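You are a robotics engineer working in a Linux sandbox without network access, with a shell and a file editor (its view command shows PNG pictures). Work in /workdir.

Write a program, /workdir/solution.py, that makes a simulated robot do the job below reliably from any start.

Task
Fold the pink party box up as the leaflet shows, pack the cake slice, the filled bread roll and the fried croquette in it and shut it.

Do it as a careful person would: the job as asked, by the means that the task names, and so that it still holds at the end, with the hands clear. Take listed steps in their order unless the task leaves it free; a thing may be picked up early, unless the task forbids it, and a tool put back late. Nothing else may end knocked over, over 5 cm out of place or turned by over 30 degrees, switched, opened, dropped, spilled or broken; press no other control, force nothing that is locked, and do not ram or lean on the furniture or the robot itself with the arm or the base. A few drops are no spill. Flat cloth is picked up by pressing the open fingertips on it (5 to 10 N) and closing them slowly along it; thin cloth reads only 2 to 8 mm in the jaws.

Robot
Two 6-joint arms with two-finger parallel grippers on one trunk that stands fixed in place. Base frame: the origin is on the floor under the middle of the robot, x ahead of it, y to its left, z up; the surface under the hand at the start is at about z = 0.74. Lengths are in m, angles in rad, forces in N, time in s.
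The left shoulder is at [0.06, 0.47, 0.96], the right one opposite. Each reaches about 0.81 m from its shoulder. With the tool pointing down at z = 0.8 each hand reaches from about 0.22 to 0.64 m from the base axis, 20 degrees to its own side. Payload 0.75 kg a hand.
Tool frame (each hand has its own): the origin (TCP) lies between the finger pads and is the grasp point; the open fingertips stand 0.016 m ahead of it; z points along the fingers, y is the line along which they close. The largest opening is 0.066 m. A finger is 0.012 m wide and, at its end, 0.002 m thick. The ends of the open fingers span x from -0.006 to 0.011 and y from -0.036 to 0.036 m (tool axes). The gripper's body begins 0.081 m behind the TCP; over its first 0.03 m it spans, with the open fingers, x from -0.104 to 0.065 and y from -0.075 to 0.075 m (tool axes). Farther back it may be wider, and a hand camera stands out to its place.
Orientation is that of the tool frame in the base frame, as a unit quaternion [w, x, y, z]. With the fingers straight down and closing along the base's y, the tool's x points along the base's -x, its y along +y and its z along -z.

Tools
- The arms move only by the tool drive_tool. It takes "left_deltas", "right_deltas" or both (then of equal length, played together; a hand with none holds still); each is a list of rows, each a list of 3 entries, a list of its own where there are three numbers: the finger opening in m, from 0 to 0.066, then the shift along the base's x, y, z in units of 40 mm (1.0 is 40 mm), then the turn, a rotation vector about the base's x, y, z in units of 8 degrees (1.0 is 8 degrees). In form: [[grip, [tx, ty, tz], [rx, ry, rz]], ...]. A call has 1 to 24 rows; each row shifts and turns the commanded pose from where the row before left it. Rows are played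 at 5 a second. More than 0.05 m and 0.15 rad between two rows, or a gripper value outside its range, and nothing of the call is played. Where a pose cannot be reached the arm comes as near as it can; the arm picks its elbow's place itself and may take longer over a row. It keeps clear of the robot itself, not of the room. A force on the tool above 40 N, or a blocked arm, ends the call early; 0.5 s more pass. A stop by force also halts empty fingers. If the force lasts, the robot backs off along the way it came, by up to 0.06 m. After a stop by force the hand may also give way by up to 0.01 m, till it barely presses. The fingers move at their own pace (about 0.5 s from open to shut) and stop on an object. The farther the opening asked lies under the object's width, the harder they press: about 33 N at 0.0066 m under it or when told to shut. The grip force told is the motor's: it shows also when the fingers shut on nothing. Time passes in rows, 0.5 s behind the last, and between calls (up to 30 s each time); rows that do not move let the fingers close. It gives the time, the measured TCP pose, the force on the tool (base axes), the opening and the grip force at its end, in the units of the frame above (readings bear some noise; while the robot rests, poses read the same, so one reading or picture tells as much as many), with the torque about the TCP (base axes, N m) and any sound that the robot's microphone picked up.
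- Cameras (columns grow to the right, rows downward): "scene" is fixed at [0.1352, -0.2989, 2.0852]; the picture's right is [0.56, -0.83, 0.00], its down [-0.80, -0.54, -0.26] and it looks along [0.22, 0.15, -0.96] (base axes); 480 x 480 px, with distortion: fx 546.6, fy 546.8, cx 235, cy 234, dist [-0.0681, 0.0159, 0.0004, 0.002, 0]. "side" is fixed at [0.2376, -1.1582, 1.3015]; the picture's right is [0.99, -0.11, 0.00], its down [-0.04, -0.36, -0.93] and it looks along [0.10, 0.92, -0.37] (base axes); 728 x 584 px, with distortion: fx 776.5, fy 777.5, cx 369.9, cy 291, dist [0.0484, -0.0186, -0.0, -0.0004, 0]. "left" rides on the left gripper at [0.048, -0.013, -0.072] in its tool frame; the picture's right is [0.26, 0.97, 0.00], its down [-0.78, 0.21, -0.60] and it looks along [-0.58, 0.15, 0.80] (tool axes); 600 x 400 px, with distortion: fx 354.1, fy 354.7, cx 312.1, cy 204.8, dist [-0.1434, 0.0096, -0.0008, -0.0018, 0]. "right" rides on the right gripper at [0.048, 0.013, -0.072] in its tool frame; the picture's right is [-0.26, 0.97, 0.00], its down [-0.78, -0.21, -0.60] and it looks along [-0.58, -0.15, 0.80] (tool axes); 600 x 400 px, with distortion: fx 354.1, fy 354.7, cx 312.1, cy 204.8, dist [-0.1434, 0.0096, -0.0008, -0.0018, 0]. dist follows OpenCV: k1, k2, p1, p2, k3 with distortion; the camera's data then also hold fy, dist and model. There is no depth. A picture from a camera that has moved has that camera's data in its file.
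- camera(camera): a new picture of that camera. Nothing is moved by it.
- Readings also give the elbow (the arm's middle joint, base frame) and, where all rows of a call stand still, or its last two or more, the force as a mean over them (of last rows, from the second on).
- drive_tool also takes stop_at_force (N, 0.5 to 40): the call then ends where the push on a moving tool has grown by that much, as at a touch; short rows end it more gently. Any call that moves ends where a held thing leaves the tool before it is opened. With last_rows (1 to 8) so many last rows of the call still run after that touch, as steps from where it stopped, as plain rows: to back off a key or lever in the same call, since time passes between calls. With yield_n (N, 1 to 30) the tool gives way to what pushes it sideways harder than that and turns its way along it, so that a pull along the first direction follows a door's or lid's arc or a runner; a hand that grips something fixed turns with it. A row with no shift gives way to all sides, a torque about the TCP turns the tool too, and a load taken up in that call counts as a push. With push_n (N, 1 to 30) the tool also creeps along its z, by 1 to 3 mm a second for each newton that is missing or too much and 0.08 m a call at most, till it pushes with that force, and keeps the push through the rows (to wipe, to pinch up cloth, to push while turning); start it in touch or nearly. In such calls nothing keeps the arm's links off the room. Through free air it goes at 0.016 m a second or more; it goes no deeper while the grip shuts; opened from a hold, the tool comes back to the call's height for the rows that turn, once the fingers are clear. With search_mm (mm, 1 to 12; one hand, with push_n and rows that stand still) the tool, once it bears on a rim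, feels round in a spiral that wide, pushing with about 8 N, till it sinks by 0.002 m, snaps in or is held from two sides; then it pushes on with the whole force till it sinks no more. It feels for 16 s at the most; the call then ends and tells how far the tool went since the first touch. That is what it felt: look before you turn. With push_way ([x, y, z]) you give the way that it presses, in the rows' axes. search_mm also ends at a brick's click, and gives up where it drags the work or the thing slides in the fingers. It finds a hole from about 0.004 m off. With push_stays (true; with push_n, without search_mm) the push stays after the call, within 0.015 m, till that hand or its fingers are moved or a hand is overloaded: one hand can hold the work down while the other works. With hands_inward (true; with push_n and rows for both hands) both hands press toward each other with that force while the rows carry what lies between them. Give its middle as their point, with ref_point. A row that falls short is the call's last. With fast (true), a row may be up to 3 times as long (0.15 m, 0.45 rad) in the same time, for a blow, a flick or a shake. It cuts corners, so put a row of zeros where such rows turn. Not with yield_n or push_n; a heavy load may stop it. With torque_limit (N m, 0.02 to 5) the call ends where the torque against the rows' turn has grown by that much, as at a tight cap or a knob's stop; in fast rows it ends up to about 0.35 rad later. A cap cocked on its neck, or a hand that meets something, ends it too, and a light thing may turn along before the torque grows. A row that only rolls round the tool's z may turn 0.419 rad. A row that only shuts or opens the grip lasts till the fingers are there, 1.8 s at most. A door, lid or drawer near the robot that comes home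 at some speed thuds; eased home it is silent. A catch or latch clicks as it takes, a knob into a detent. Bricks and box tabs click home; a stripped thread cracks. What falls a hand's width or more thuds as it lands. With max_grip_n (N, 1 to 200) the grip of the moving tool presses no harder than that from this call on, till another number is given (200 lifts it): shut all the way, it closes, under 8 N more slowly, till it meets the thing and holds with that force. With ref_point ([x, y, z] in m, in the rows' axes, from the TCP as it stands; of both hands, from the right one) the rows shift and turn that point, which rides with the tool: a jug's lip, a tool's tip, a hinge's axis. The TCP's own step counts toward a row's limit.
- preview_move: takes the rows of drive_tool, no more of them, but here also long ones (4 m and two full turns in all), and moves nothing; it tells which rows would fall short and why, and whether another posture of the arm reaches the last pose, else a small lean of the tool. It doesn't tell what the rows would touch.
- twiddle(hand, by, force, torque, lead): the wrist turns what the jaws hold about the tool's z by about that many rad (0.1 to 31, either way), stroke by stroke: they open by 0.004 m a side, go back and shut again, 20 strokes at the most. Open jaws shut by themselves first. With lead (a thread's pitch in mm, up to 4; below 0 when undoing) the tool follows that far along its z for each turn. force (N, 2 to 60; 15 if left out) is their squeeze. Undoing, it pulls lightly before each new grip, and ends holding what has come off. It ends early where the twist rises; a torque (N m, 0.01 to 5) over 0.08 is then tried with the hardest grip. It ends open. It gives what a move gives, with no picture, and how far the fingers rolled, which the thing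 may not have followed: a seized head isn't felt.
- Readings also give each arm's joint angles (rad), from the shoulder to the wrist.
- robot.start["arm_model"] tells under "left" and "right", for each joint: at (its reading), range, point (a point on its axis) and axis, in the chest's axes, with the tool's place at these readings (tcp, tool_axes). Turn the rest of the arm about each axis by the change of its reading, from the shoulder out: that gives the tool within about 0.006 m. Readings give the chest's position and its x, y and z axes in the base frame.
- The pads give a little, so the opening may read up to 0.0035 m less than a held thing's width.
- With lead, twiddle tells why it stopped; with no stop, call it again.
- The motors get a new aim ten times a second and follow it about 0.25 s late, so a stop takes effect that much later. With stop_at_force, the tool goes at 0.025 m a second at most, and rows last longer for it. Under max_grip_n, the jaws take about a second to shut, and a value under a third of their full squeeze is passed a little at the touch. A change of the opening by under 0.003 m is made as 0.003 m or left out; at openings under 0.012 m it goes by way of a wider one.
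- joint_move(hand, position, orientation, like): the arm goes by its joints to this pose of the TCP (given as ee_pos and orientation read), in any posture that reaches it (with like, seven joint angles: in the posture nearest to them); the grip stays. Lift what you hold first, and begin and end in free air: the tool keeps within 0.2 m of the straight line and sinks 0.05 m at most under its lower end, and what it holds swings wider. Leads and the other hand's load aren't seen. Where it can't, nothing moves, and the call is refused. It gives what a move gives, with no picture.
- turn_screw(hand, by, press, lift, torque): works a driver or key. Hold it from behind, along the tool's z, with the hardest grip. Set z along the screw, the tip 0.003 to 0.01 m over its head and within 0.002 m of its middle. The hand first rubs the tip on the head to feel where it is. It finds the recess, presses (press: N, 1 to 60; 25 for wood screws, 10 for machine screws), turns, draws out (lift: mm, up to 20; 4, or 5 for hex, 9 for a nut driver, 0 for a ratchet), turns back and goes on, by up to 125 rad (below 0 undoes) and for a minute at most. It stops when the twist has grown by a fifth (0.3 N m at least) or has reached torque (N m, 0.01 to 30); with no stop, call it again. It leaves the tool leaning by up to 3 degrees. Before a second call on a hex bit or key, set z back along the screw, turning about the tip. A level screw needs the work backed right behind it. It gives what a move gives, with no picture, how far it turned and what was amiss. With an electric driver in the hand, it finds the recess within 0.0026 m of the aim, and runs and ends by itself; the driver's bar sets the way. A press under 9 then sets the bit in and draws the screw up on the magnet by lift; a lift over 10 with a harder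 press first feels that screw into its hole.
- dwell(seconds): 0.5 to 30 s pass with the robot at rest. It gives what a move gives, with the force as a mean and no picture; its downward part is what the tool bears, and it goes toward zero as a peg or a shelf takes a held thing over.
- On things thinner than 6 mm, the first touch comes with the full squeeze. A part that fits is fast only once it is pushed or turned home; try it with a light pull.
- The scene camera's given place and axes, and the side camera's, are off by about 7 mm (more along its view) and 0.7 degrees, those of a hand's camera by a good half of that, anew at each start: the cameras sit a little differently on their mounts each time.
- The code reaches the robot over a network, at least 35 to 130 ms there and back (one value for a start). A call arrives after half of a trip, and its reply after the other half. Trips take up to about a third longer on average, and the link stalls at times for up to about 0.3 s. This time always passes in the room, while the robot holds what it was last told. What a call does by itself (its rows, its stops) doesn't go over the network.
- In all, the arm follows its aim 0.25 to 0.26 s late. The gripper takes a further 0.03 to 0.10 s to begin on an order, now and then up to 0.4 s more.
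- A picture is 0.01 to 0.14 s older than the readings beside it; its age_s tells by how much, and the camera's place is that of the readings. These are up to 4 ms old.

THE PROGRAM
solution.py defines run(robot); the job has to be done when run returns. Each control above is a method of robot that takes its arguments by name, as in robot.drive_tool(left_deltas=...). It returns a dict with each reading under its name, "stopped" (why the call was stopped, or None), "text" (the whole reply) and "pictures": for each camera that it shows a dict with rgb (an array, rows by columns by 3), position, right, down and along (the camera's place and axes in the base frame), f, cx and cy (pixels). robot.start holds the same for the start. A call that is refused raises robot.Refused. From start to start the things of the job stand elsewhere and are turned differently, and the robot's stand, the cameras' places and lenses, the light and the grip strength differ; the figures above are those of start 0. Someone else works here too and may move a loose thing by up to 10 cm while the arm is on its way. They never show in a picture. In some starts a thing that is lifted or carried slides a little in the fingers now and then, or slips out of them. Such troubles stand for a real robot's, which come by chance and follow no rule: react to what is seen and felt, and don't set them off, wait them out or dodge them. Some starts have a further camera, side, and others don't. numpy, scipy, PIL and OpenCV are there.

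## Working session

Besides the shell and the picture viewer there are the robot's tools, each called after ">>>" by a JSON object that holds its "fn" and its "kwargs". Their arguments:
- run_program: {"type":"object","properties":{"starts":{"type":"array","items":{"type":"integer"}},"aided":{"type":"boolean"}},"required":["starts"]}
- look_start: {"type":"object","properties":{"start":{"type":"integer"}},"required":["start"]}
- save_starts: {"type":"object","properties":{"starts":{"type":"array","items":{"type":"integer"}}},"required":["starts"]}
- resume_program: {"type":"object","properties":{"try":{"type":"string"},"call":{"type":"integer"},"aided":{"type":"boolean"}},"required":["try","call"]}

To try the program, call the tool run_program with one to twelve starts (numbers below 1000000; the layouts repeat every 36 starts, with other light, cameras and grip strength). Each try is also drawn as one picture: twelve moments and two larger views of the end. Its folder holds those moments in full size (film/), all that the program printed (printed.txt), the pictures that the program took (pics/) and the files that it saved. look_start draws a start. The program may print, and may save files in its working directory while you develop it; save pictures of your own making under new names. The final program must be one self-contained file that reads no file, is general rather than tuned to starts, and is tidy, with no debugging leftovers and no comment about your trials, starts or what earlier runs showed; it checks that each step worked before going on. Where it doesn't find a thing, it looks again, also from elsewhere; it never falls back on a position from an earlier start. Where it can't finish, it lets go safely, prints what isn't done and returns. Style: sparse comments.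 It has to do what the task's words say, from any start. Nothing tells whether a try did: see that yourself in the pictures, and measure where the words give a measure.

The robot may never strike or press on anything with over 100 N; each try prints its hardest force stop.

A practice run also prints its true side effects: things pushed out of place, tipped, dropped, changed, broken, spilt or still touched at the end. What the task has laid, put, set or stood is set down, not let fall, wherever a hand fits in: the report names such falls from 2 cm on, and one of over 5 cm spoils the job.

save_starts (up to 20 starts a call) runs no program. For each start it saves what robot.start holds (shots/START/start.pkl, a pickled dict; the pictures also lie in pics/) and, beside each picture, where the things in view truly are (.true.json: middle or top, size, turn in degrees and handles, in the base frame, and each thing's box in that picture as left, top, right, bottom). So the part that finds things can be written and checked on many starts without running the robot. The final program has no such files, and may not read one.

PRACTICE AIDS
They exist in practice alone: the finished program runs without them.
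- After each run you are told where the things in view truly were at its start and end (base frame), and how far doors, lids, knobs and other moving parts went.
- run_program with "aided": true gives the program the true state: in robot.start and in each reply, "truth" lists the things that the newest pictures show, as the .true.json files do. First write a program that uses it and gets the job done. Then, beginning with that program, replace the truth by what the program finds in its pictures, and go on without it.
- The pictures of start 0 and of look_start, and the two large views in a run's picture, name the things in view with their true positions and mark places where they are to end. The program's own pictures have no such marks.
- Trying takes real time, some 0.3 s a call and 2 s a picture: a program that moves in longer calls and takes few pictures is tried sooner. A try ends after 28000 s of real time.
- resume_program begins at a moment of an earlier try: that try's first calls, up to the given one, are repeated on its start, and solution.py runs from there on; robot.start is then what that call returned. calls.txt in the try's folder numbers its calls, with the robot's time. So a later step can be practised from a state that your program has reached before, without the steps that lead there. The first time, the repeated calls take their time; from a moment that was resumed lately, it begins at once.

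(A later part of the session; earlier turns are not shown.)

```bash
cd /workdir && cat dev/base.py
```

```text
class Bench(Motion):
    """Keeps track of the box and the foods, and moves them about the table."""
    SPOTS = {'base': [(0, 15), (0, -30)], 'back': [(0, 90)], 'lid': [(0, 165), (0, 230)], 'front': [(0, -100)], 'inner': [(0, -165)],
             ('side', 1): [(105, 0)], ('side', -1): [(-105, 0)]}

    def __init__(self, robot, start):
        super().__init__(robot, start)
        self.estimate, self.table, self.white, self.foods, self.outcomes = Estimate(), None, {}, {}, [{}]

    @property
    def box(self):
        return self.estimate.box

    @property
    def angles(self):
        return self.estimate.angles

    def raised(self):
        return [name for name, (R, _) in panel_frames(self.angles).items() if R[2, 2] < 0.99]

    def things(self, box, but=()):
        """Points on the raised panels and on the foods."""
        return np.vstack([panel_points(box, self.angles, [name for name in self.raised() if name not in but]),
                          *(food.points for kind, food in self.foods.items() if kind not in but)])

    def move(self, goals):
        top = max(panel_points(self.box, {**self.angles, **angles}, PANELS)[:, 2].max() for angles in self.outcomes)
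        self.travel(goals, max(top - TABLE + 28, 90))

    def parked(self, arm, y=480):
        return np.array([300, y * arm.side, TABLE + 200]), down(X), OPEN

    def picture(self, arm=None):
        name = arm.name if arm else 'scene'
        picture = self.estimate.place(Picture(self.robot.camera(camera=name)['pictures'][name], arm))
        if name not in self.white:
            self.white[name] = picture.table_colour()
        picture.balance(self.white[name])
        return picture

    def explain(self, pictures, shift):
        """Fit the likeliest outcome of the last step to the pictures. Gives how many rim samples agree and how many don't."""
        fits = []
        for angles in self.outcomes:
            estimate = copy.deepcopy(self.estimate)
            estimate.loosen(Estimate.BOX, (shift, shift, shift / 3))
            estimate.loosen(np.r_[Estimate.OFFSET['left'], Estimate.OFFSET['right']], 0.04 * D)
            estimate.loosen(Estimate.FOLDS, np.where(np.abs(estimate.x[Estimate.FOLDS]) > 5, shift / 5, 0))
            estimate.fold(angles)
            agree, differ = np.sum([estimate.fit(picture) for picture in pictures], 0)
            fits.append((agree / 15 - differ - 12 * bool(fits), agree, differ, estimate))
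        _, agree, differ, estimate = max(fits, key=lambda fit: fit[0])
        self.fits = fits  #DEV
        if agree > 3 * differ:
            self.estimate, self.outcomes = estimate, [{}]
            for arm in self.arms:
                arm.correct(estimate.x[Estimate.OFFSET[arm.name]])
        return agree, differ

    def views(self, arm, target, height):
        """The poses from which the arm's camera sees the target between the fingers."""
        options = []
        for bulk in range(0, 360, 30):
            for way, deg in [(0, 0)] + [(way, deg) for way in range(0, 360, 45) for deg in (17, 34)]:
                R = lean(heading(way), deg) @ down(heading(bulk))
                ray = R @ (-sin(22), 0, cos(22))
                p = target + ray * (height - 88 * R[2, 2]) / ray[2] - R @ (45, 0, -88)
                if p[0] > 270 and p[1] * arm.side > -200:
                    options.append(Option(arm, [(p, R, OPEN)], bulk=heading(bulk)).rate(self.table, [np.zeros((0, 3))]))
        return [o for o in options if o.margin > 14]

    def lookout(self, arm, target):
        wanted = target + (-70, 190 * arm.side, 0)
        options = [o for o in self.views(arm, target, 220) if (o.p - target)[1] * arm.side > 130]
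        if not options:
            return self.parked(arm)
        return min(options, key=lambda o: np.linalg.norm((o.p - wanted)[:2]) - 150 * o.bulk @ heading(-30 * arm.side)).poses[0]

    def find_box(self, picture, yaws):
        score, *pose = self.estimate.search(picture, yaws)
        if score > 0.4:
            self.estimate.put(Estimate.BOX, pose, (12, 12, 3))
            self.estimate.fit(picture)
        return score > 0.4

    def inspect(self, shift=5):
        """Look the box over with all cameras, and search for it if it isn't as expected."""
        for attempt in range(4):
            self.move({arm: self.lookout(arm, self.box(0, 40)) for arm in self.arms})
            pictures = [self.picture(), self.picture(self.left), self.picture(self.right)]
            worked, (agree, differ) = self.outcomes[0], self.explain(pictures, shift)
            if agree > 3 * differ:
                for name in LEAVES:
                    if name in worked:
                        self.estimate.measure(pictures, name)
                return
            if attempt:
                self.move({arm: self.parked(arm, 400 + 60 * attempt) for arm in self.arms})
                pictures = [self.picture()]
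            self.find_box(pictures[0], self.box.yaw + np.arange(-45, 46, 3))
        raise Trouble('the box is not found')

    def confirm(self, planned, *arms):
        """Check from where the hands are that the box still lies as planned, and refine its pose."""
        agree, differ = self.explain([self.picture(arm) for arm in arms], 4)
        if agree <= 3 * differ + 20:
            agree, differ = self.explain([self.picture()], 4)
        if 0 < differ >= agree / 3 or not self.box.near(planned, 14, 5):
            raise Trouble('the box has moved')

    def calibrate(self):
        """Look at the blank in postures far apart until the cameras' places on the hands are known."""
        for arm, other in (self.arms, self.arms[::-1]):
            options = self.views(arm, self.box(0, 30), 110)
            joints, taken = np.array([arm.kin.inverse(o.p, o.R) for o in options]) * [1, 1, 1, 1, 1, 0.4], []
            while options and len(taken) < 7 and self.estimate.P.diagonal()[Estimate.CAMERA[arm.name][:3]].max() > 1.2:
                taken.append(np.linalg.norm(joints[:, None] - (joints[taken] if taken else joints.mean(0)), axis=2).min(1).argmax())
                self.move({arm: options[taken[-1]].poses[0], other: self.parked(other)})
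                self.explain([self.picture(arm)], 0)

    def survey(self):
        """Find the blank, the table and the foods, and calibrate the arms and cameras on the blank."""
        self.estimate, self.table = Estimate(), None
        for y in (480, 600, 330):
            self.move({arm: self.parked(arm, y) for arm in self.arms})
            picture = self.picture()
            if self.find_box(picture, range(-180, 180, 4)):
                break
        else:
            raise Trouble('the blank is not found')
        self.table = Table(picture, self.estimate.silhouette(picture, self.estimate.x)[0])
        self.inspect(0)
        self.calibrate()
        self.move({arm: self.parked(arm) for arm in self.arms})
        agree, differ = self.explain([self.picture()], 0)
        if agree <= 8 * differ:
            raise Trouble('the blank has moved')
        self.table = Table(picture, self.estimate.silhouette(picture, self.estimate.x)[0])
        self.find_foods()

    def find_foods(self):
        found, spots = {}, [(x, y) for y in (-250, -80, -380) for x in (350, 520)]
        for spot in [None, *spots]:
            if spot:
                options = self.views(self.right, np.r_[spot, TABLE], 200)
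                self.move({self.left: self.parked(self.left), self.right: max(options, key=lambda o: -o.R[2, 2]).poses[0]})
            else:
                self.move({arm: self.parked(arm, 560) for arm in self.arms})
            for picture in [self.picture()] + ([self.picture(self.right)] if spot else []):
                found = {**{f.kind: f for f in find_foods(picture, self.table)}, **found}
            if len(found) == len(Food.SIZES):
                self.foods = found
                return
        raise Trouble('not found: ' + ', '.join(kind for kind in Food.SIZES if kind not in found))

    def approach(self, options, planned):
        """Bring the hands to just over their first poses, checking on the way that the box is still there."""
        height = max(max(o.p[2] for o in options) - TABLE + 30, self.things(planned)[:, 2].max(initial=0) - TABLE + 28, 90)
        goals = {o.arm: (o.arm.above(o.p, o.R, height), o.R, o.grip) for o in options}
        self.move({arm: goals.get(arm) or self.parked(arm) for arm in self.arms})
        self.confirm(planned, *goals)
        self.go({o.arm: [at(planned.carried(self.box, o.p) + Z * 15)] for o in options}, step=25, free=True)

    def press(self, spots, force):
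        self.go({arm: [at(p + Z * 5, step=6), at(p - Z, push=-Z * 3, step=3)] for arm, p in spots.items()})
        if any(arm.tip[2] > p[2] + 7 for arm, p in spots.items()):
            raise Trouble('something is in the way of the fingers')
        self.go({arm: [at(arm.tip, push=-Z * force)] for arm in spots})

    def footing(self, box):
        """The margin that the box leaves to the table's edge, the leaflet and the foods beside it."""
        points = panel_points(box, self.angles, PANELS)
        beside = [f.gap(points) - 8 for f in self.foods.values() if not self.box.near(Pose(*f.centre[:2], self.box.yaw), 80, 1)]
        return min(box(*MIDDLE)[0] - self.table.near - 22, self.table.room(points) + 4, *beside)

    def drag(self, goal):
        """Slide the box towards that pose under the fingertips of both hands, or of one while the other can't reach it."""
        box = self.box
        spin = wrap(goal.yaw - box.yaw)
        if abs(spin) > 55:
            middle = next((p for p in np.linspace((400, 170, TABLE), (280, 170, TABLE), 13)
                           if self.table.room(p[None]) > 268), np.array([280, 170, TABLE]))
            goal = centred(middle, box.yaw + 45 * np.sign(spin) * (np.linalg.norm(box(*MIDDLE) - middle) < 35))
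        elif min(self.table.room(panel_points(box.towards(goal, t), self.angles, PANELS)) for t in (0.25, 0.5, 0.75)) < 0:
            goal = centred(goal(*MIDDLE), box.yaw)
        things, half, options = [self.things(box), self.things(goal)], box.towards(goal, 0.5), []
        for arm in self.arms:
            for spot in [(*spot, 3) for name, spots in self.SPOTS.items() if name not in self.raised() for spot in spots]:
                margin = min(box(*spot)[0], goal(*spot)[0]) - self.table.near
                for deg, bulk in ((deg, bulk) for deg in (20, 34) for bulk in (0, 60, -60)):
                    R = lean(heading(home(arm, half(*spot))), deg) @ down(heading(bulk))
                    poses = [(b(*spot), b.R @ half.R.T @ R, 0) for b in (box, goal)]
                    cost = deg / 10 + abs(bulk) / 30 + np.linalg.norm(spot - MIDDLE) / 60
                    options.append(Option(arm, poses, cost, spot=np.array(spot), margin=margin, shared=1, graze=9).rate(self.table, things))
        margin, *hands = choose(options, options, lambda a, b: a.arm is self.left and np.linalg.norm(a.spot - b.spot) >= 135
                                and min((p[0] - q[0])[1] for p, q in zip(a.poses, b.poses)) > 90, lambda o: o)
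        if margin < 3:
            hands = [o for o in ranked(options) if np.linalg.norm(o.spot - MIDDLE) < 120 and o.margin > 0][:1]
        if not hands:
            raise Trouble('the box is out of reach')
        self.note('drag', goal, margin, hands)  #DEV
        self.approach(hands, box)
        path = [self.box.towards(goal, t) for t in np.linspace(0, 1, 5)]
        self.press({o.arm: path[0](*o.spot) for o in hands}, 7)
        self.estimate.put(Estimate.BOX, np.r_[goal.c[:2], goal.yaw], (12, 12, 3 if len(hands) == 2 else 10))
        self.go({o.arm: [at(np.r_[b(*o.spot)[:2], o.arm.tip[2]], b.R @ box.R.T @ o.R, push=5 * unit(b(*o.spot) - a(*o.spot) + 1e-6) - Z * 7, step=10)
                         for a, b in zip(path, path[1:])] + [at(push=-Z * 7), at(), at(goal(*o.spot) + Z * 20, step=10)] for o in hands})
        self.inspect(0)

    def plan(self, box, step, least):
        """step(box) gives the worker's and the holder's options, the worked panels, and angles that these pass through."""
        if self.footing(box) <= least:
            return -np.inf, None, None
        workers, holders, worked, states = step(box)
        things, now = self.things(box, worked), panel_points(box, self.angles, worked)
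        last = np.vstack([things, panel_points(box, {**self.angles, **states[-1]}, worked[1:] if worked[0][0] == 'side' == list(states[-1])[0][0] else [])])
        swept = np.vstack([things] + [panel_points(box, {**self.angles, **angles}, worked) for angles in states])
        margin, worker, holder = choose([o.rate(self.table, [things, last], now, least) for o in workers], holders,
                                        lambda a, b: a.line == b.line, lambda o: o.rate(self.table, [swept], now, least), least)
        return min(margin, self.footing(box)), worker, holder

    def arrange(self, step, usual):
        """Drag the box to where a step can be done, at or near its usual pose; gives the hands' options there."""
        goal, wanted = None, 4
        for _ in range(12):
            margin, *hands = self.plan(self.box, step, wanted) if self.box.near(usual, 90, 17) else [-np.inf]
            if margin > wanted:
                self.note('plan', self.box, margin, hands)  #DEV
                return hands
            if goal:
                self.drag(goal)
                continue
            best = -5
            for dx, dy, spin in sorted(np.mgrid[-60:61:20, -40:41:40, -10:11:10].reshape(3, -1).T, key=lambda d: np.linalg.norm(d * (1, 1, 3))):
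                pose = Pose(usual.c[0] + dx, usual.c[1] + dy, usual.yaw + spin)
                margin = self.plan(pose, step, best + 1)[0]
                if margin > best + 1:
                    best, goal = margin, pose
                if best >= 10:
                    break
            self.note('goal', goal, best, [])  #DEV
            if best < 0:
                break
            wanted = min(wanted, best - 3)
        raise Trouble('no place is found for the next step')

    def engage(self, step, usual, force=20):
        """Hold the box down with one hand and bring the other to its place; gives that one's option."""
        worker, holder = self.arrange(step, usual)
        planned = self.box
        self.approach([worker, holder], planned)
        self.press({holder.arm: planned.carried(self.box, holder.p)}, force)
        self.confirm(planned, worker.arm)
        return worker

    def grasps(self, food, askew):
        """Ways to take a food: the fingertips' place, the hand's orientation, the width between the pads and a cost."""
        ways = {'cake slice': [(90, 42, 0), (0, 54, 6)], 'croquette': [(90, 24, 0), (60, 28, 8), (120, 28, 8), (0, 58, 14)],
                'bread roll': [(a, 51, 0) for a in range(0, 180, 30)]}[food.kind]
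        for angle, width, cost in ways:
            for flip in (0, 180) if askew or not cost else ():
                closing = rot(Z, angle + flip) @ food.axis
                for tilt in (0, 12, -12, 24, -24, 33, -33, 40, -40):
                    R = rot(closing, tilt) @ frame(-Z, closing)
                    p = food.centre + Z * food.height / 2 + R[:, 2] * (food.height / 2 - food.height / 4 - 3 * sin(abs(tilt))) / cos(tilt)
                    yield p, R, width, cost + abs(tilt) / 8 + max(-(R @ (-sin(22), 0, cos(22)))[2] * -20 + 15, 0)

    def carry(self, kind, options, height, before_placing):
        """Take a food to another place with the right hand. options(food) gives the rated ways."""
        arm, planned = self.right, None
        for _ in range(3):
            ways = [o for o in ranked(options(self.foods[kind])) if o.margin > -4]
            if not ways:
                raise Trouble(f'no way is found to move the {kind}')
            close = [o for o in ways if planned and np.linalg.norm(o.p - planned.p) < 25 and np.trace(o.R @ planned.R.T) > 2.8]
            o = (close or ways)[0]
            if close and o.merit > ways[0].merit - 8:
                break
            o = ways[0]
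            planned = o
            self.move({arm: (o.p - o.R[:, 2] * 75 + o.R[:, 0] * 12, o.R, OPEN), self.left: self.lookout(self.left, self.box(0, 60))})
            seen = [f for f in find_foods(self.picture(arm), self.table, o.p[:2], (70, 70), 1) if f.kind == kind]
            if not seen:
                raise Trouble(f'the {kind} has moved')
            self.foods[kind] = min(seen, key=lambda f: np.linalg.norm(f.centre - o.p))
        else:
            raise Trouble(f'the {kind} keeps moving')
        self.note('carry', o.place, o.margin, [o])  #DEV
        (p, R, grip), (p1, R1, grip1) = o.poses
        self.go({arm: [at(p - R[:, 2] * 35, R, grip)]}, step=20, free=True)
        self.go({arm: [at(p, step=8)]})
        try:
            self.go({arm: [at(grip=0)]}, hold=7, max_grip_n=4)
            held = arm.width
            if not o.width - 14 < held < o.width + 6:
                raise Trouble(f'the {kind} is not held well')
            self.go({arm: [at(p + Z * height, step=12), at(p1 + Z * height, R1)]}, step=20, free=True)
            p1 = before_placing(p1)
            self.go({arm: [at(p1 + Z * height), at(p1 + Z * min(height, 15), step=12), at(p1, step=5)]})
            if arm.width < held - 7:
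                raise Trouble(f'the {kind} has slipped')
        except Trouble:
            if arm.width > 15:
                self.go({arm: [at(np.r_[arm.tip[:2], p[2] + height]), at(p + Z * height, R), at(p + Z * 2, step=10)]}, step=20)
            self.go({arm: [at(grip=OPEN)]}, hold=2, max_grip_n=200)
            raise
        self.go({arm: [at(grip=grip1)]}, hold=3, max_grip_n=200)
        self.go({arm: [at(p1 - R1[:, 2] * 30, step=10), at(p1 - R1[:, 2] * 75 + Z * 10), at(p1 - R1[:, 2] * 75 + R1[:, 0] * 12 + Z * 10, grip=OPEN)]})
        seen = [f for f in find_foods(self.picture(arm), self.table, p1[:2], (70, 70), 1) if f.kind == kind]
        if not seen:
            raise Trouble(f'the {kind} is not where it was put')
        self.foods[kind] = seen[0]

    def transfers(self, food, places, floor, askew):
        """Rated options that take the food to one of these places, each a Food with a cost."""
        things, options = [self.things(self.box, [food.kind])], []
        for p, R, width, cost in self.grasps(food, askew):
            for place, extra in places:
                spin = frame(Z, place.axis) @ frame(Z, R[:, 0] * [1, 1, 0] if food.kind == 'bread roll' else food.axis).T
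                poses = [(p, R, min(width + 20, OPEN)), (place.centre + spin @ (p - food.centre) + Z * floor, spin @ R, min(width + 7, OPEN))]
                options.append(Option(self.right, poses, cost + extra, width=width, place=place).rate(self.table, things))
        return options
```

```bash
cd /workdir && cat dev/job.py
```

```text
def arc(hinge, out, deg, r, t=0):
    """The point r from the crease and t outside the middle of a panel folded by deg."""
    return hinge + (out * cos(deg) + Z * sin(deg)) * r + (out * sin(deg) - Z * cos(deg)) * t


def on_roll(box, angles, r):
    return on_panel(box, 'inner', dict(zip(('front', 'top', 'inner'), angles)), 0, -131.5 - r)


def on_lid(box, angles, r, x=0, inside=0):
    return on_panel(box, 'lid', dict(zip(('back', 'lid'), angles)), x, 124.6 + r, inside)


def ear_way(box, s, e, R, start, peak=140, r=45, grip=40):
    """Waypoints that roll the outer fingertip round an ear's crease, low down so that the side stays upright."""
    u, v = box.x * s, box.y * e
    hinge = box(s * 84, e * 63.2, 17)
    corners = [R @ (k, np.sign(R[:, 1] @ u) * t, 0) for k in (-6, 6) for t in (0, 2)]
    way, p, angles = [], None, np.linspace(peak, start - 4, 13)
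    for a, b in zip(angles, np.r_[angles[1:], start - 14]):
        n = u * cos((a + b) / 2) + v * sin((a + b) / 2)
        corner = min(corners, key=lambda c: c @ n) * [1, 1, 0]
        if p is None:
            p = hinge + (v * cos(a) - u * sin(a)) * r + n * 1.5 - corner
        way.append(at(p + pad(R, u, grip), R, grip, push=-n * (a + 30) / 40))
        p = hinge + rot(Z, (b - a) * s * e) @ (p + corner - hinge) - corner
    return [at(way[-1][0] + u * 12 - v * 8, R, grip)] + way[::-1]


def roll_way(box, R):
    """Waypoints for the inner finger to curl the front over the ears, while the outer one comes to back the wall."""
    out, way = -box.y, []
    for front, curl in ((35, 16), (48, 28), (60, 40), (69, 50), (75, 62), (79, 76), (82, 90), (85, 104), (87, 118), (89, 132),
                        (90, 146), (90, 160), (90, 172)):
        angles, total = (front, curl / 2, curl / 2), front + curl
        if total < 112:
            p = on_roll(box, angles, 56.5) - Z * 17 + out * 9
        else:
            p = on_roll(box, angles, 43) + out * 2 * (total < 180) + Z * 6 * abs(R[2, 0])
        grip = min(OPEN, (box(0, -68) - p) @ out + np.interp(total, (185, 215), (24, 0))) if total > 170 else OPEN
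        way.append(at(p - pad(R, out, grip), R, grip, push=arc(0, out, min(total, 190), 0, -np.interp(total, (60, 180, 230), (1, 4, 3)))))
    return [at(way[0][0] + out * 20, R, OPEN)] + way


def wing_way(box):
    """Waypoints that lift the lid by its near wing and so crease the back wall."""
    return [at(on_lid(box, angles, 68, -72, 26), lean(-box.y, sum(angles) * 0.38) @ down(box.y), 0)
            for angles in ((0, 0), (10, 4), (25, 8), (45, 12), (66, 12))]


def lid_way(box, path, depth=-1.5, force=1.5):
    """Waypoints for the inner finger to push the lid over, while the other one backs the rear wall."""
    R, way = lean(box.y, 38) @ down(box.x), []
    for angles in path:
        if angles[0] < 65:
            p, push = on_lid(box, angles, 124) - Z * 30 - box.y * 4, -box.y * force
        else:
            inward = arc(0, box.y, sum(angles), 0, -1)
            p, push = on_lid(box, angles, 50 / sin(max(angles[1], 58))) + inward * depth, inward * force
        way.append(at(p + pad(R, -box.y), R, OPEN, push))
    return way


class Job(Bench):
    FAR_SIDE, WALLS, LID, SHUT = Pose(360, 135, 12), Pose(418, 60, 2), Pose(408, -125, 2), Pose(385, 10, 0)
    SLOTS = {'cake slice': (42, -7), 'bread roll': (-43, -5), 'croquette': (0, 40)}
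    ASIDE = -255

    def holds(self, spots):
        """Ways to press on one of these spots with shut fingers."""
        return [Option(a, [(p, lean(heading(home(a, p) + way), deg) @ down(heading(home(a, p) + bulk)), 0)], cost + deg / 10,
                       line=line, graze=9, margin=p[0] - self.table.near)
                for a in self.arms for line, p, cost in spots
                for way, deg in [(0, 10)] + [(way, deg) for way in (-60, -30, 0, 30, 60) for deg in (22, 34)]
                for bulk in (50, 95, 140, 180, 220, 265, 310)]

    def pushers(self, hinges, out, length, last):
        """Ways to push a panel's edge with the pad of the outer finger, up to last(hinge)."""
        along, options = np.cross(Z, out), []
        for arm, (line, hinge), tilt, tip_in, bulk in product(self.arms, hinges, (-30, -20, -10, 10, 20, 30), (12, 17), (-1, 1)):
            R = rot(Z, 12 * np.sign(tilt)) @ lean(along, tilt) @ lean(out, tip_in) @ down(along * bulk)
            poses = [(p + pad(R, out, grip), R, grip) for p, grip in ((arc(hinge, out, 0, length + 10), OPEN), last(hinge))]
            inset = (hinge + out * length)[0] - self.table.near
            options.append(Option(arm, poses, abs(line) / 20 + abs(tilt) / 10 + (17 - tip_in) / 3,
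                                  line=line, reach=555, margin=max(inset - 14, -inset - 4)))
        return options

    def lift_edge(self, arm, hinge, out, length, top, force=11):
        """Lift a panel off the table by the friction on its edge, so that it stays ajar. Gives the felt crease."""
        edge = arc(hinge, out, 0, length, 1.5)
        self.go({arm: [at(edge + out * 10 + Z * 3, step=5), at(edge + out * 10, push=-Z * 2.5, step=3),
                       at(edge, push=-Z * 2.5 - out * 3, step=4), at(push=-Z * 2.5 - out * force)]})
        miss = arm.tip - edge
        felt = hinge + out * np.clip(miss @ out + 2, -8, 8) + Z * np.clip(miss[2], -4, 4)
        self.go({arm: [at(push=-Z * k - out * force) for k in (1.2, 0)] +
                      [at(arc(hinge, out, a, length, 1.5), push=-out * force) for a in (2, 6, *np.linspace(14, top, 4))]})
        self.go({arm: [at(arc(felt, out, top * 0.6, length + 6, 1.5)), at(arc(felt, out, 0, length + 8, -4), step=8)]})
        return felt

    def fold_over(self, worker, name, hinge, out, length, top, hold):
        """Lift a panel, get beneath it, and hold it folded to top so that it springs back to where it should stand."""
        arm, R = worker.arm, worker.R
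        hinge = hinge + pad(R, out) + Z * 6 * abs(R[2, 0])
        if self.angles[name] < 12:
            hinge = self.lift_edge(arm, hinge, out, length, 42)

        def over(a, push):
            grip = np.interp(a, (80, 150), (OPEN, 16))
            return at(arc(hinge, out, a, length - 14, 1.5) + pad(R, out, grip - OPEN), grip=grip, push=arc(0, out, a, 0, -push))

        way = [at(arc(hinge, out, 0, length + 6, 1.5) + Z * 2, step=4), at(arc(hinge, out, 0, length - 1, 1.5) + Z * 2, push=-out * 3, step=4)]
        way += [at(arc(hinge, out, a, length, 1.5) + R[:, 2] * 12, push=-out * 5) for a in range(18, 72, 9)]
        self.go({arm: way + [over(a, np.interp(a, (140, 170), (4, 11))) for a in np.linspace(80, top, 9)]}, hold=hold)
        self.go({arm: [over(a, 0) for a in np.linspace(top - 10, 80, 4)] +
                      [at(arc(hinge, out, 72, length - 5, 3)), at(arc(hinge, out, 76, length + 20, 3))]})

    def fold_side(self, s):
        side, ears, lines = ('side', s), [('ear', s, 1), ('ear', s, -1)], (-45, 0, 45)

        def step(box):
            out = box.x * s
            return (self.pushers([(y, box(s * 81.5, y, 1.5)) for y in lines], out, 58.2, lambda c: (arc(c, out, 165, 44), 16)),
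                    self.holds([(y, box(-s * 50, y + d, 3), abs(d) / 5) for y in lines for d in (-20, 0, 20) if abs(y + d) < 50]),
                    [side, *ears], [{side: 135}, {side: 160, **dict.fromkeys(ears, -77)}])

        worker = self.engage(step, self.FAR_SIDE if s > 0 else self.WALLS)
        self.outcomes = [{side: a, **dict.fromkeys(ears, e)} for a, e in ((92, -35), (92, -15), (60, -15), (20, 0), (0, 0))]
        self.fold_over(worker, side, self.box(s * 81.5, worker.line, 1.5), self.box.x * s, 58.2, 167, 30)

    def fold_ear(self, s, e):
        ear = 'ear', s, e

        def step(box):
            options = []
            for arm, tilt, bulk in product(self.arms, (24, 30), (-1, 1)):
                way = ear_way(box, s, e, lean(box.y * e, tilt) @ down(box.y * bulk), self.angles[ear])
                options.append(Option(arm, [way[i][:3] for i in (0, 4, 9, -1)], abs(tilt - 28) / 10, reach=580))
            return (options, self.holds([(0, box(-s * x, -e * y, 3), y / 10) for x in (0, 25, 50) for y in (-20, 0, 20, 40)]),
                    [('side', s), ear], [{ear: a} for a in (45, 90, 135)])

        worker = self.engage(step, self.WALLS)
        self.outcomes = [{('side', s): 88, ear: a} for a in (85, self.angles[ear])]
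        arm, way, u = worker.arm, ear_way(self.box, s, e, worker.R, self.angles[ear]), self.box.x * s
        self.go({arm: way}, hold=12)
        self.go({arm: [at(*point[:3]) for point in way[-2:-7:-1]] + [at(way[-6][0] + Z * 70)]})
        if e < 0:
            p = self.box(s * 83, -25, 42) + pad(worker.R, u, 40)
            self.go({arm: [at(p + u * 28 + Z * 35), at(p + u * 28), at(p, push=-u * 2, step=8)]}, hold=2)
            self.go({arm: [at(p + u * 12, step=8), at(p + u * 12 + Z * 45)]})

    def raise_front(self):
        def step(box):
            return (self.pushers([(0, box(0, -128, 1.5))], -box.y, 60, lambda _: (on_roll(box, (82, 28, 28), 44), OPEN)),
                    self.holds([(0, box(x, y, 3), abs(x) / 10 + y / 10) for x in (-30, 0, 30) for y in (0, 20, 40)]),
                    ['front', 'top', 'inner'], [dict(front=70, top=25, inner=25)])

        worker = self.engage(step, self.WALLS)
        self.outcomes = [dict(front=a, top=b, inner=b) for a, b in ((41, 10), (15, 8), (0, 8), (0, 0))]
        arm, R, box, out = worker.arm, worker.R, self.box, -self.box.y
        hinge = self.lift_edge(arm, box(0, -128, 1.5) + pad(R, out) + Z * 6 * abs(R[2, 0]), out, 60, 52)
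        shift = hinge - box(0, -128, 1.5)
        way = [at(arc(hinge, out, 0, 66, 1.5) + Z * 2, step=4), at(arc(hinge, out, 0, 58, 1.5) + Z * 2, push=-out * 2, step=4)]
        way += [at(on_roll(box, a, 56.5) + shift + R[:, 2] * 12, push=-out * 2) for a in ((3, 10, 10), (8, 15, 15), (15, 19, 19), (25, 22, 22), (37, 24, 24))]
        way += [at(on_roll(box, a, 44) + shift, push=-out * 2) for a in ((50, 25, 25), (62, 26, 26), (72, 27, 27), (82, 28, 28))]
        self.go({arm: way}, hold=2)
        self.go({arm: [at(on_roll(box, a, 44) + shift) for a in ((62, 22, 22), (45, 16, 16))] + [at(on_roll(box, (30, 10, 10), 70) + shift + Z * 20)]})

    def roll_front(self):
        """Curl the front over the ears, then squeeze and rock the double wall until its tabs click into their slots."""
        def step(box):
            options = []
            for arm, tilt, bulk in product(self.arms, (-20, -10, 0, 10, 20), (-1, 1)):
                way = roll_way(box, lean(box.x, tilt) @ down(box.x * bulk))
                options.append(Option(arm, [way[i][:3] for i in (0, 8, -1)], abs(tilt) / 10, reach=570))
            return (options, self.holds([(0, box(x, y, 3), abs(x) / 10 + y / 10) for x in (-30, 0, 30) for y in (20, 35, 50)]),
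                    ['front', 'top', 'inner', ('ear', 1, -1), ('ear', -1, -1)], [dict(front=90, top=45, inner=45)])

        worker = self.engage(step, self.WALLS)
        self.outcomes = [dict(front=a, top=b, inner=b) for a, b in ((90, 90), (85, 60), (60, 45), (45, 15))]
        self.outcomes[0].update({('side', s): 90 for s in (-1, 1)} | {('ear', s, -1): 90 for s in (-1, 1)})
        arm, R, box, clicks = worker.arm, worker.R, self.box, self.clicks
        self.go({arm: roll_way(box, R)})
        for _ in range(3):
            self.go({arm: [at(grip=32), at(box(0, -59, 14), lean(box.y, -7) @ R, step=6)]})
            self.go({arm: [at(grip=0)]}, hold=4)
            for tilt in (0, 7):
                self.go({arm: [at(R=lean(box.y, tilt) @ R)]}, hold=1)
            self.locked = arm.width < 12 and self.clicks > clicks
            self.go({arm: [at(R=R, grip=30)]}, hold=2)
            if self.locked:
                del self.outcomes[1:]
                self.go({arm: [at(box(0, -63, 85)), at(box(0, -60, 80), grip=0)]}, hold=2, free=True)
                self.go({arm: [at(box(0, -60, 61), push=-Z * 20, step=5)]}, hold=2)
                self.go({arm: [at(), at(box(0, -63, 85))]})
                break

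    def fold_wing(self, s):
        wing = 'wing', s

        def step(box):
            out = box.x * s
            return (self.pushers([(0, box(s * 77.2, 201, 1.5))], out, 49.8, lambda c: (arc(c, out, 165, 36), 16)),
                    self.holds([(0, box(-s * x, 201 + d, 3), abs(d) / 5 + (55 - x) / 10) for x in (25, 40, 55) for d in (-20, 0, 20)]),
                    [wing], [{wing: 135}])

        worker = self.engage(step, self.LID)
        self.outcomes = [{wing: a} for a in (98, 60, 20, 0)]
        self.fold_over(worker, wing, self.box(s * 77.2, 201, 1.5), self.box.x * s, 49.8, 163, 25)

    def fold_flap(self):
        """Only part way: the flap's spring against the front wall is what keeps the lid shut."""
        def step(box):
            lines = (-30, 0, 30)
            return (self.pushers([(x, box(x, 247.1, 1.5)) for x in lines], box.y, 49.6, lambda c: (arc(c, box.y, 120, 36), 38)),
                    self.holds([(x, box(x + d, y, 3), abs(d) / 5) for x in lines for d in (-15, 0, 15) for y in (135, 150)]),
                    ['flap'], [{'flap': 120}])

        worker = self.engage(step, self.LID)
        self.outcomes = [{'flap': a} for a in (70, 45, 20, 0)]
        self.fold_over(worker, 'flap', self.box(worker.line, 247.1, 1.5), self.box.y, 49.6, 118, 25)

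    def set_aside(self, kind):
        food, table = self.foods[kind], self.table
        others = [f for f in self.foods.values() if f is not food]
        taken = np.vstack([panel_points(self.box, self.angles, PANELS)] + [f.points for f in others])
        spots = [np.array([x, y, TABLE]) for x in range(260, 561, 20) for y in range(self.ASIDE - 25, -460, -20)
                 if x > table.near + 50 and y > table.right + 50]
        spots = [p for p in spots if table.room(p[None]) > 70 and np.linalg.norm((taken - p)[:, :2], axis=1).min() > 62]
        if not spots:
            raise Trouble(f'no room is found for the {kind}')
        spot = min(spots, key=lambda p: np.linalg.norm(p - food.centre) + 2 * max(p[0] - 500, 0))
        places = [(Food(kind, spot, heading(a)), abs(sin(a)) * 4) for a in range(0, 360, 45)]
        clear = all(f.gap(np.linspace(food.centre, spot, 30)) > 48 for f in others)
        self.carry(kind, lambda food: self.transfers(food, places, 1, True), 14 if clear else 42, lambda p: p)

    def packed(self, kind):
        x, y, _ = ((self.foods[kind].points - self.box.c) @ self.box.R).T
        return np.abs(x).max() < 71 and -48 < y.min() and y.max() < 60

    def pack(self, kind):
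        self.arrange(self.lid_step, self.SHUT)
        box, others = self.box, [f for f in self.foods.values() if f.kind != kind]
        places = [(Food(kind, box(*np.add(self.SLOTS[kind], (x, y))), box.x * way), np.hypot(x, y) / 2)
                  for way in (1, -1) for x in (0, -7, 7) for y in (0, -5, 5)]
        places = [(place, cost) for place, cost in places if all(f.gap(place.points) > 5 for f in others)]

        def aim(p):
            self.confirm(box, self.left)
            return box.carried(self.box, p)

        self.carry(kind, lambda food: self.transfers(food, places, 5, False), 76, aim)

    def lid_step(self, box):
        R = lean(-box.y, 36) @ down(box.x)
        low = min((R @ (x, y, 0) for x in (-6, 6) for y in (-2, 2)), key=lambda corner: corner[2])
        way = wing_way(box)[::4] + lid_way(box, ((25, 0), (62, 10), (90, 90)))
        way[0] = (*way[0][:2], 36)
        return ([Option(self.left, [point[:3] for point in way], shared=1, linked=False)], [Option(self.right, [(box(0, -63, 61) - low * [0, 1, 1], R, 0)])],
                list(PANELS), [{}])

    def shut_lid(self):
        worker, holder = self.arrange(self.lid_step, self.SHUT)
        arm, other, planned = worker.arm, holder.arm, self.box
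        flat = self.angles['back'] < 15
        self.approach([worker, holder] if flat else [holder], planned)
        self.press({other: planned.carried(self.box, holder.p)}, 16)
        self.confirm(planned, other)
        self.outcomes = [dict(back=a, lid=b, flap=c) for a, b, c in ((89, 90, 87), (88, 75, 75), (80, 55, 65), (60, 30, 65), (26, 5, 70), (0, 0, 70))]
        box, out = self.box, self.box.y
        if flat:
            way = wing_way(box)
            self.go({arm: [at(way[0][0], step=8)]})
            self.go({arm: [at(grip=0)]}, hold=5, max_grip_n=6)
            self.go({arm: way}, step=15, hold=20)
            self.go({arm: [way[-2], at(grip=30)]}, hold=3, max_grip_n=200)
            self.go({arm: [at(arm.tip - way[-2][1][:, 2] * 70)]})
        p, R, grip, *_ = lid_way(box, [(25, 0)])[0]
        self.travel({arm: (p + out * 25, R, grip)}, 210)
        self.go({arm: lid_way(box, ((25, 5), (45, 5), (62, 10), (70, 10), (85, 14), (90, 25), (90, 40), (90, 53)))})
        self.go({other: [at(other.tip), at(other.tip + Z * 5 - out * 2, step=3), at(box(0, -105, 80))]})
        self.go({arm: lid_way(box, [(90, 61)]), other: [at(box(0, -105, 125)), at(box(0, -73, 135))]})
        self.go({other: [at(box(0, y, z), push=out * 2, step=8) for y, z in ((-63, 105), (-51, 92))]})
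        for y, z, lid in ((-52, 82, 66), (-54, 71, 76)):
            self.go({other: [at(box(0, y, z), push=out * 2, step=8)], arm: lid_way(box, [(90, lid)], 2, 4)})
        self.go({other: [at(box(0, -100, 92))]})
        self.go({arm: lid_way(box, ((90, 83), (90, 90)), 2, 4)})
        self.go({other: [at(box(0, -40, 92)), at(box(0, -40, 62), push=-Z * 4, step=6)]}, hold=10)
        self.go({arm: [at(arm.tip + Z * 60 + out * 10, step=10)], other: [at(other.tip), at(other.tip + Z * 60, step=10)]})

    def let_go(self):
        self.go({arm: [at(arm.tip, arm.R, max(arm.grip, 30))] for arm in self.arms}, hold=2, max_grip_n=200)
        self.go({arm: [at(arm.above(arm.tip, arm.R, 100))] for arm in self.arms}, step=15, free=True)

    def steps(self):
        """What is to be done: its name, how, and whether it is done."""
        def folded(name, least):
            return lambda: self.angles[name] > least

        steps = [('find the things', self.survey, lambda: bool(self.foods))]
        steps += [('clear the table', lambda: self.set_aside(min(self.in_the_way(), key=lambda f: f.centre[1]).kind), lambda: not self.in_the_way())]
        steps += [('fold up a side', partial(self.fold_side, s), folded(('side', s), 75)) for s in (1, -1)]
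        steps += [('fold in an ear', partial(self.fold_ear, s, e), folded(('ear', s, e), 60)) for e in (1, -1) for s in (1, -1)]
        steps += [('raise the front', self.raise_front, folded('front', 25)),
                  ('lock the front wall', self.roll_front, lambda: self.locked and self.angles['front'] > 80)]
        steps += [('fold a wing of the lid', partial(self.fold_wing, s), folded(('wing', s), 80)) for s in (1, -1)]
        steps += [('fold the flap of the lid', self.fold_flap, folded('flap', 55))]
        steps += [('pack the ' + kind, partial(self.pack, kind), partial(self.packed, kind)) for kind in self.SLOTS]
        return steps + [('shut the lid', self.shut_lid, lambda: self.angles['back'] + self.angles['lid'] > 172)]

    def in_the_way(self):
        return [f for f in self.foods.values() if f.centre[1] > self.ASIDE]

    def see_through(self, action, done):
        troubles = 0
        for _ in range(7):
            if done() or troubles > 3:
                break
            try:
                action()
                if self.outcomes != [{}]:
                    self.inspect()
            except Trouble as trouble:
                print('trying again:', trouble)
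                troubles += 1
                self.recover()
        return done()

    def recover(self):
        try:
            self.let_go()
            if self.foods:
                self.inspect()
                self.find_foods()
        except Trouble as trouble:
            print('while looking again:', trouble)

    locked = False


def run(robot):
    job = Job(robot, robot.start)
    steps = job.steps()
    while steps and job.see_through(*steps[0][1:]):
        steps.pop(0)
    if steps:
        print('not done:', ', '.join(name for name, _, _ in steps))
```

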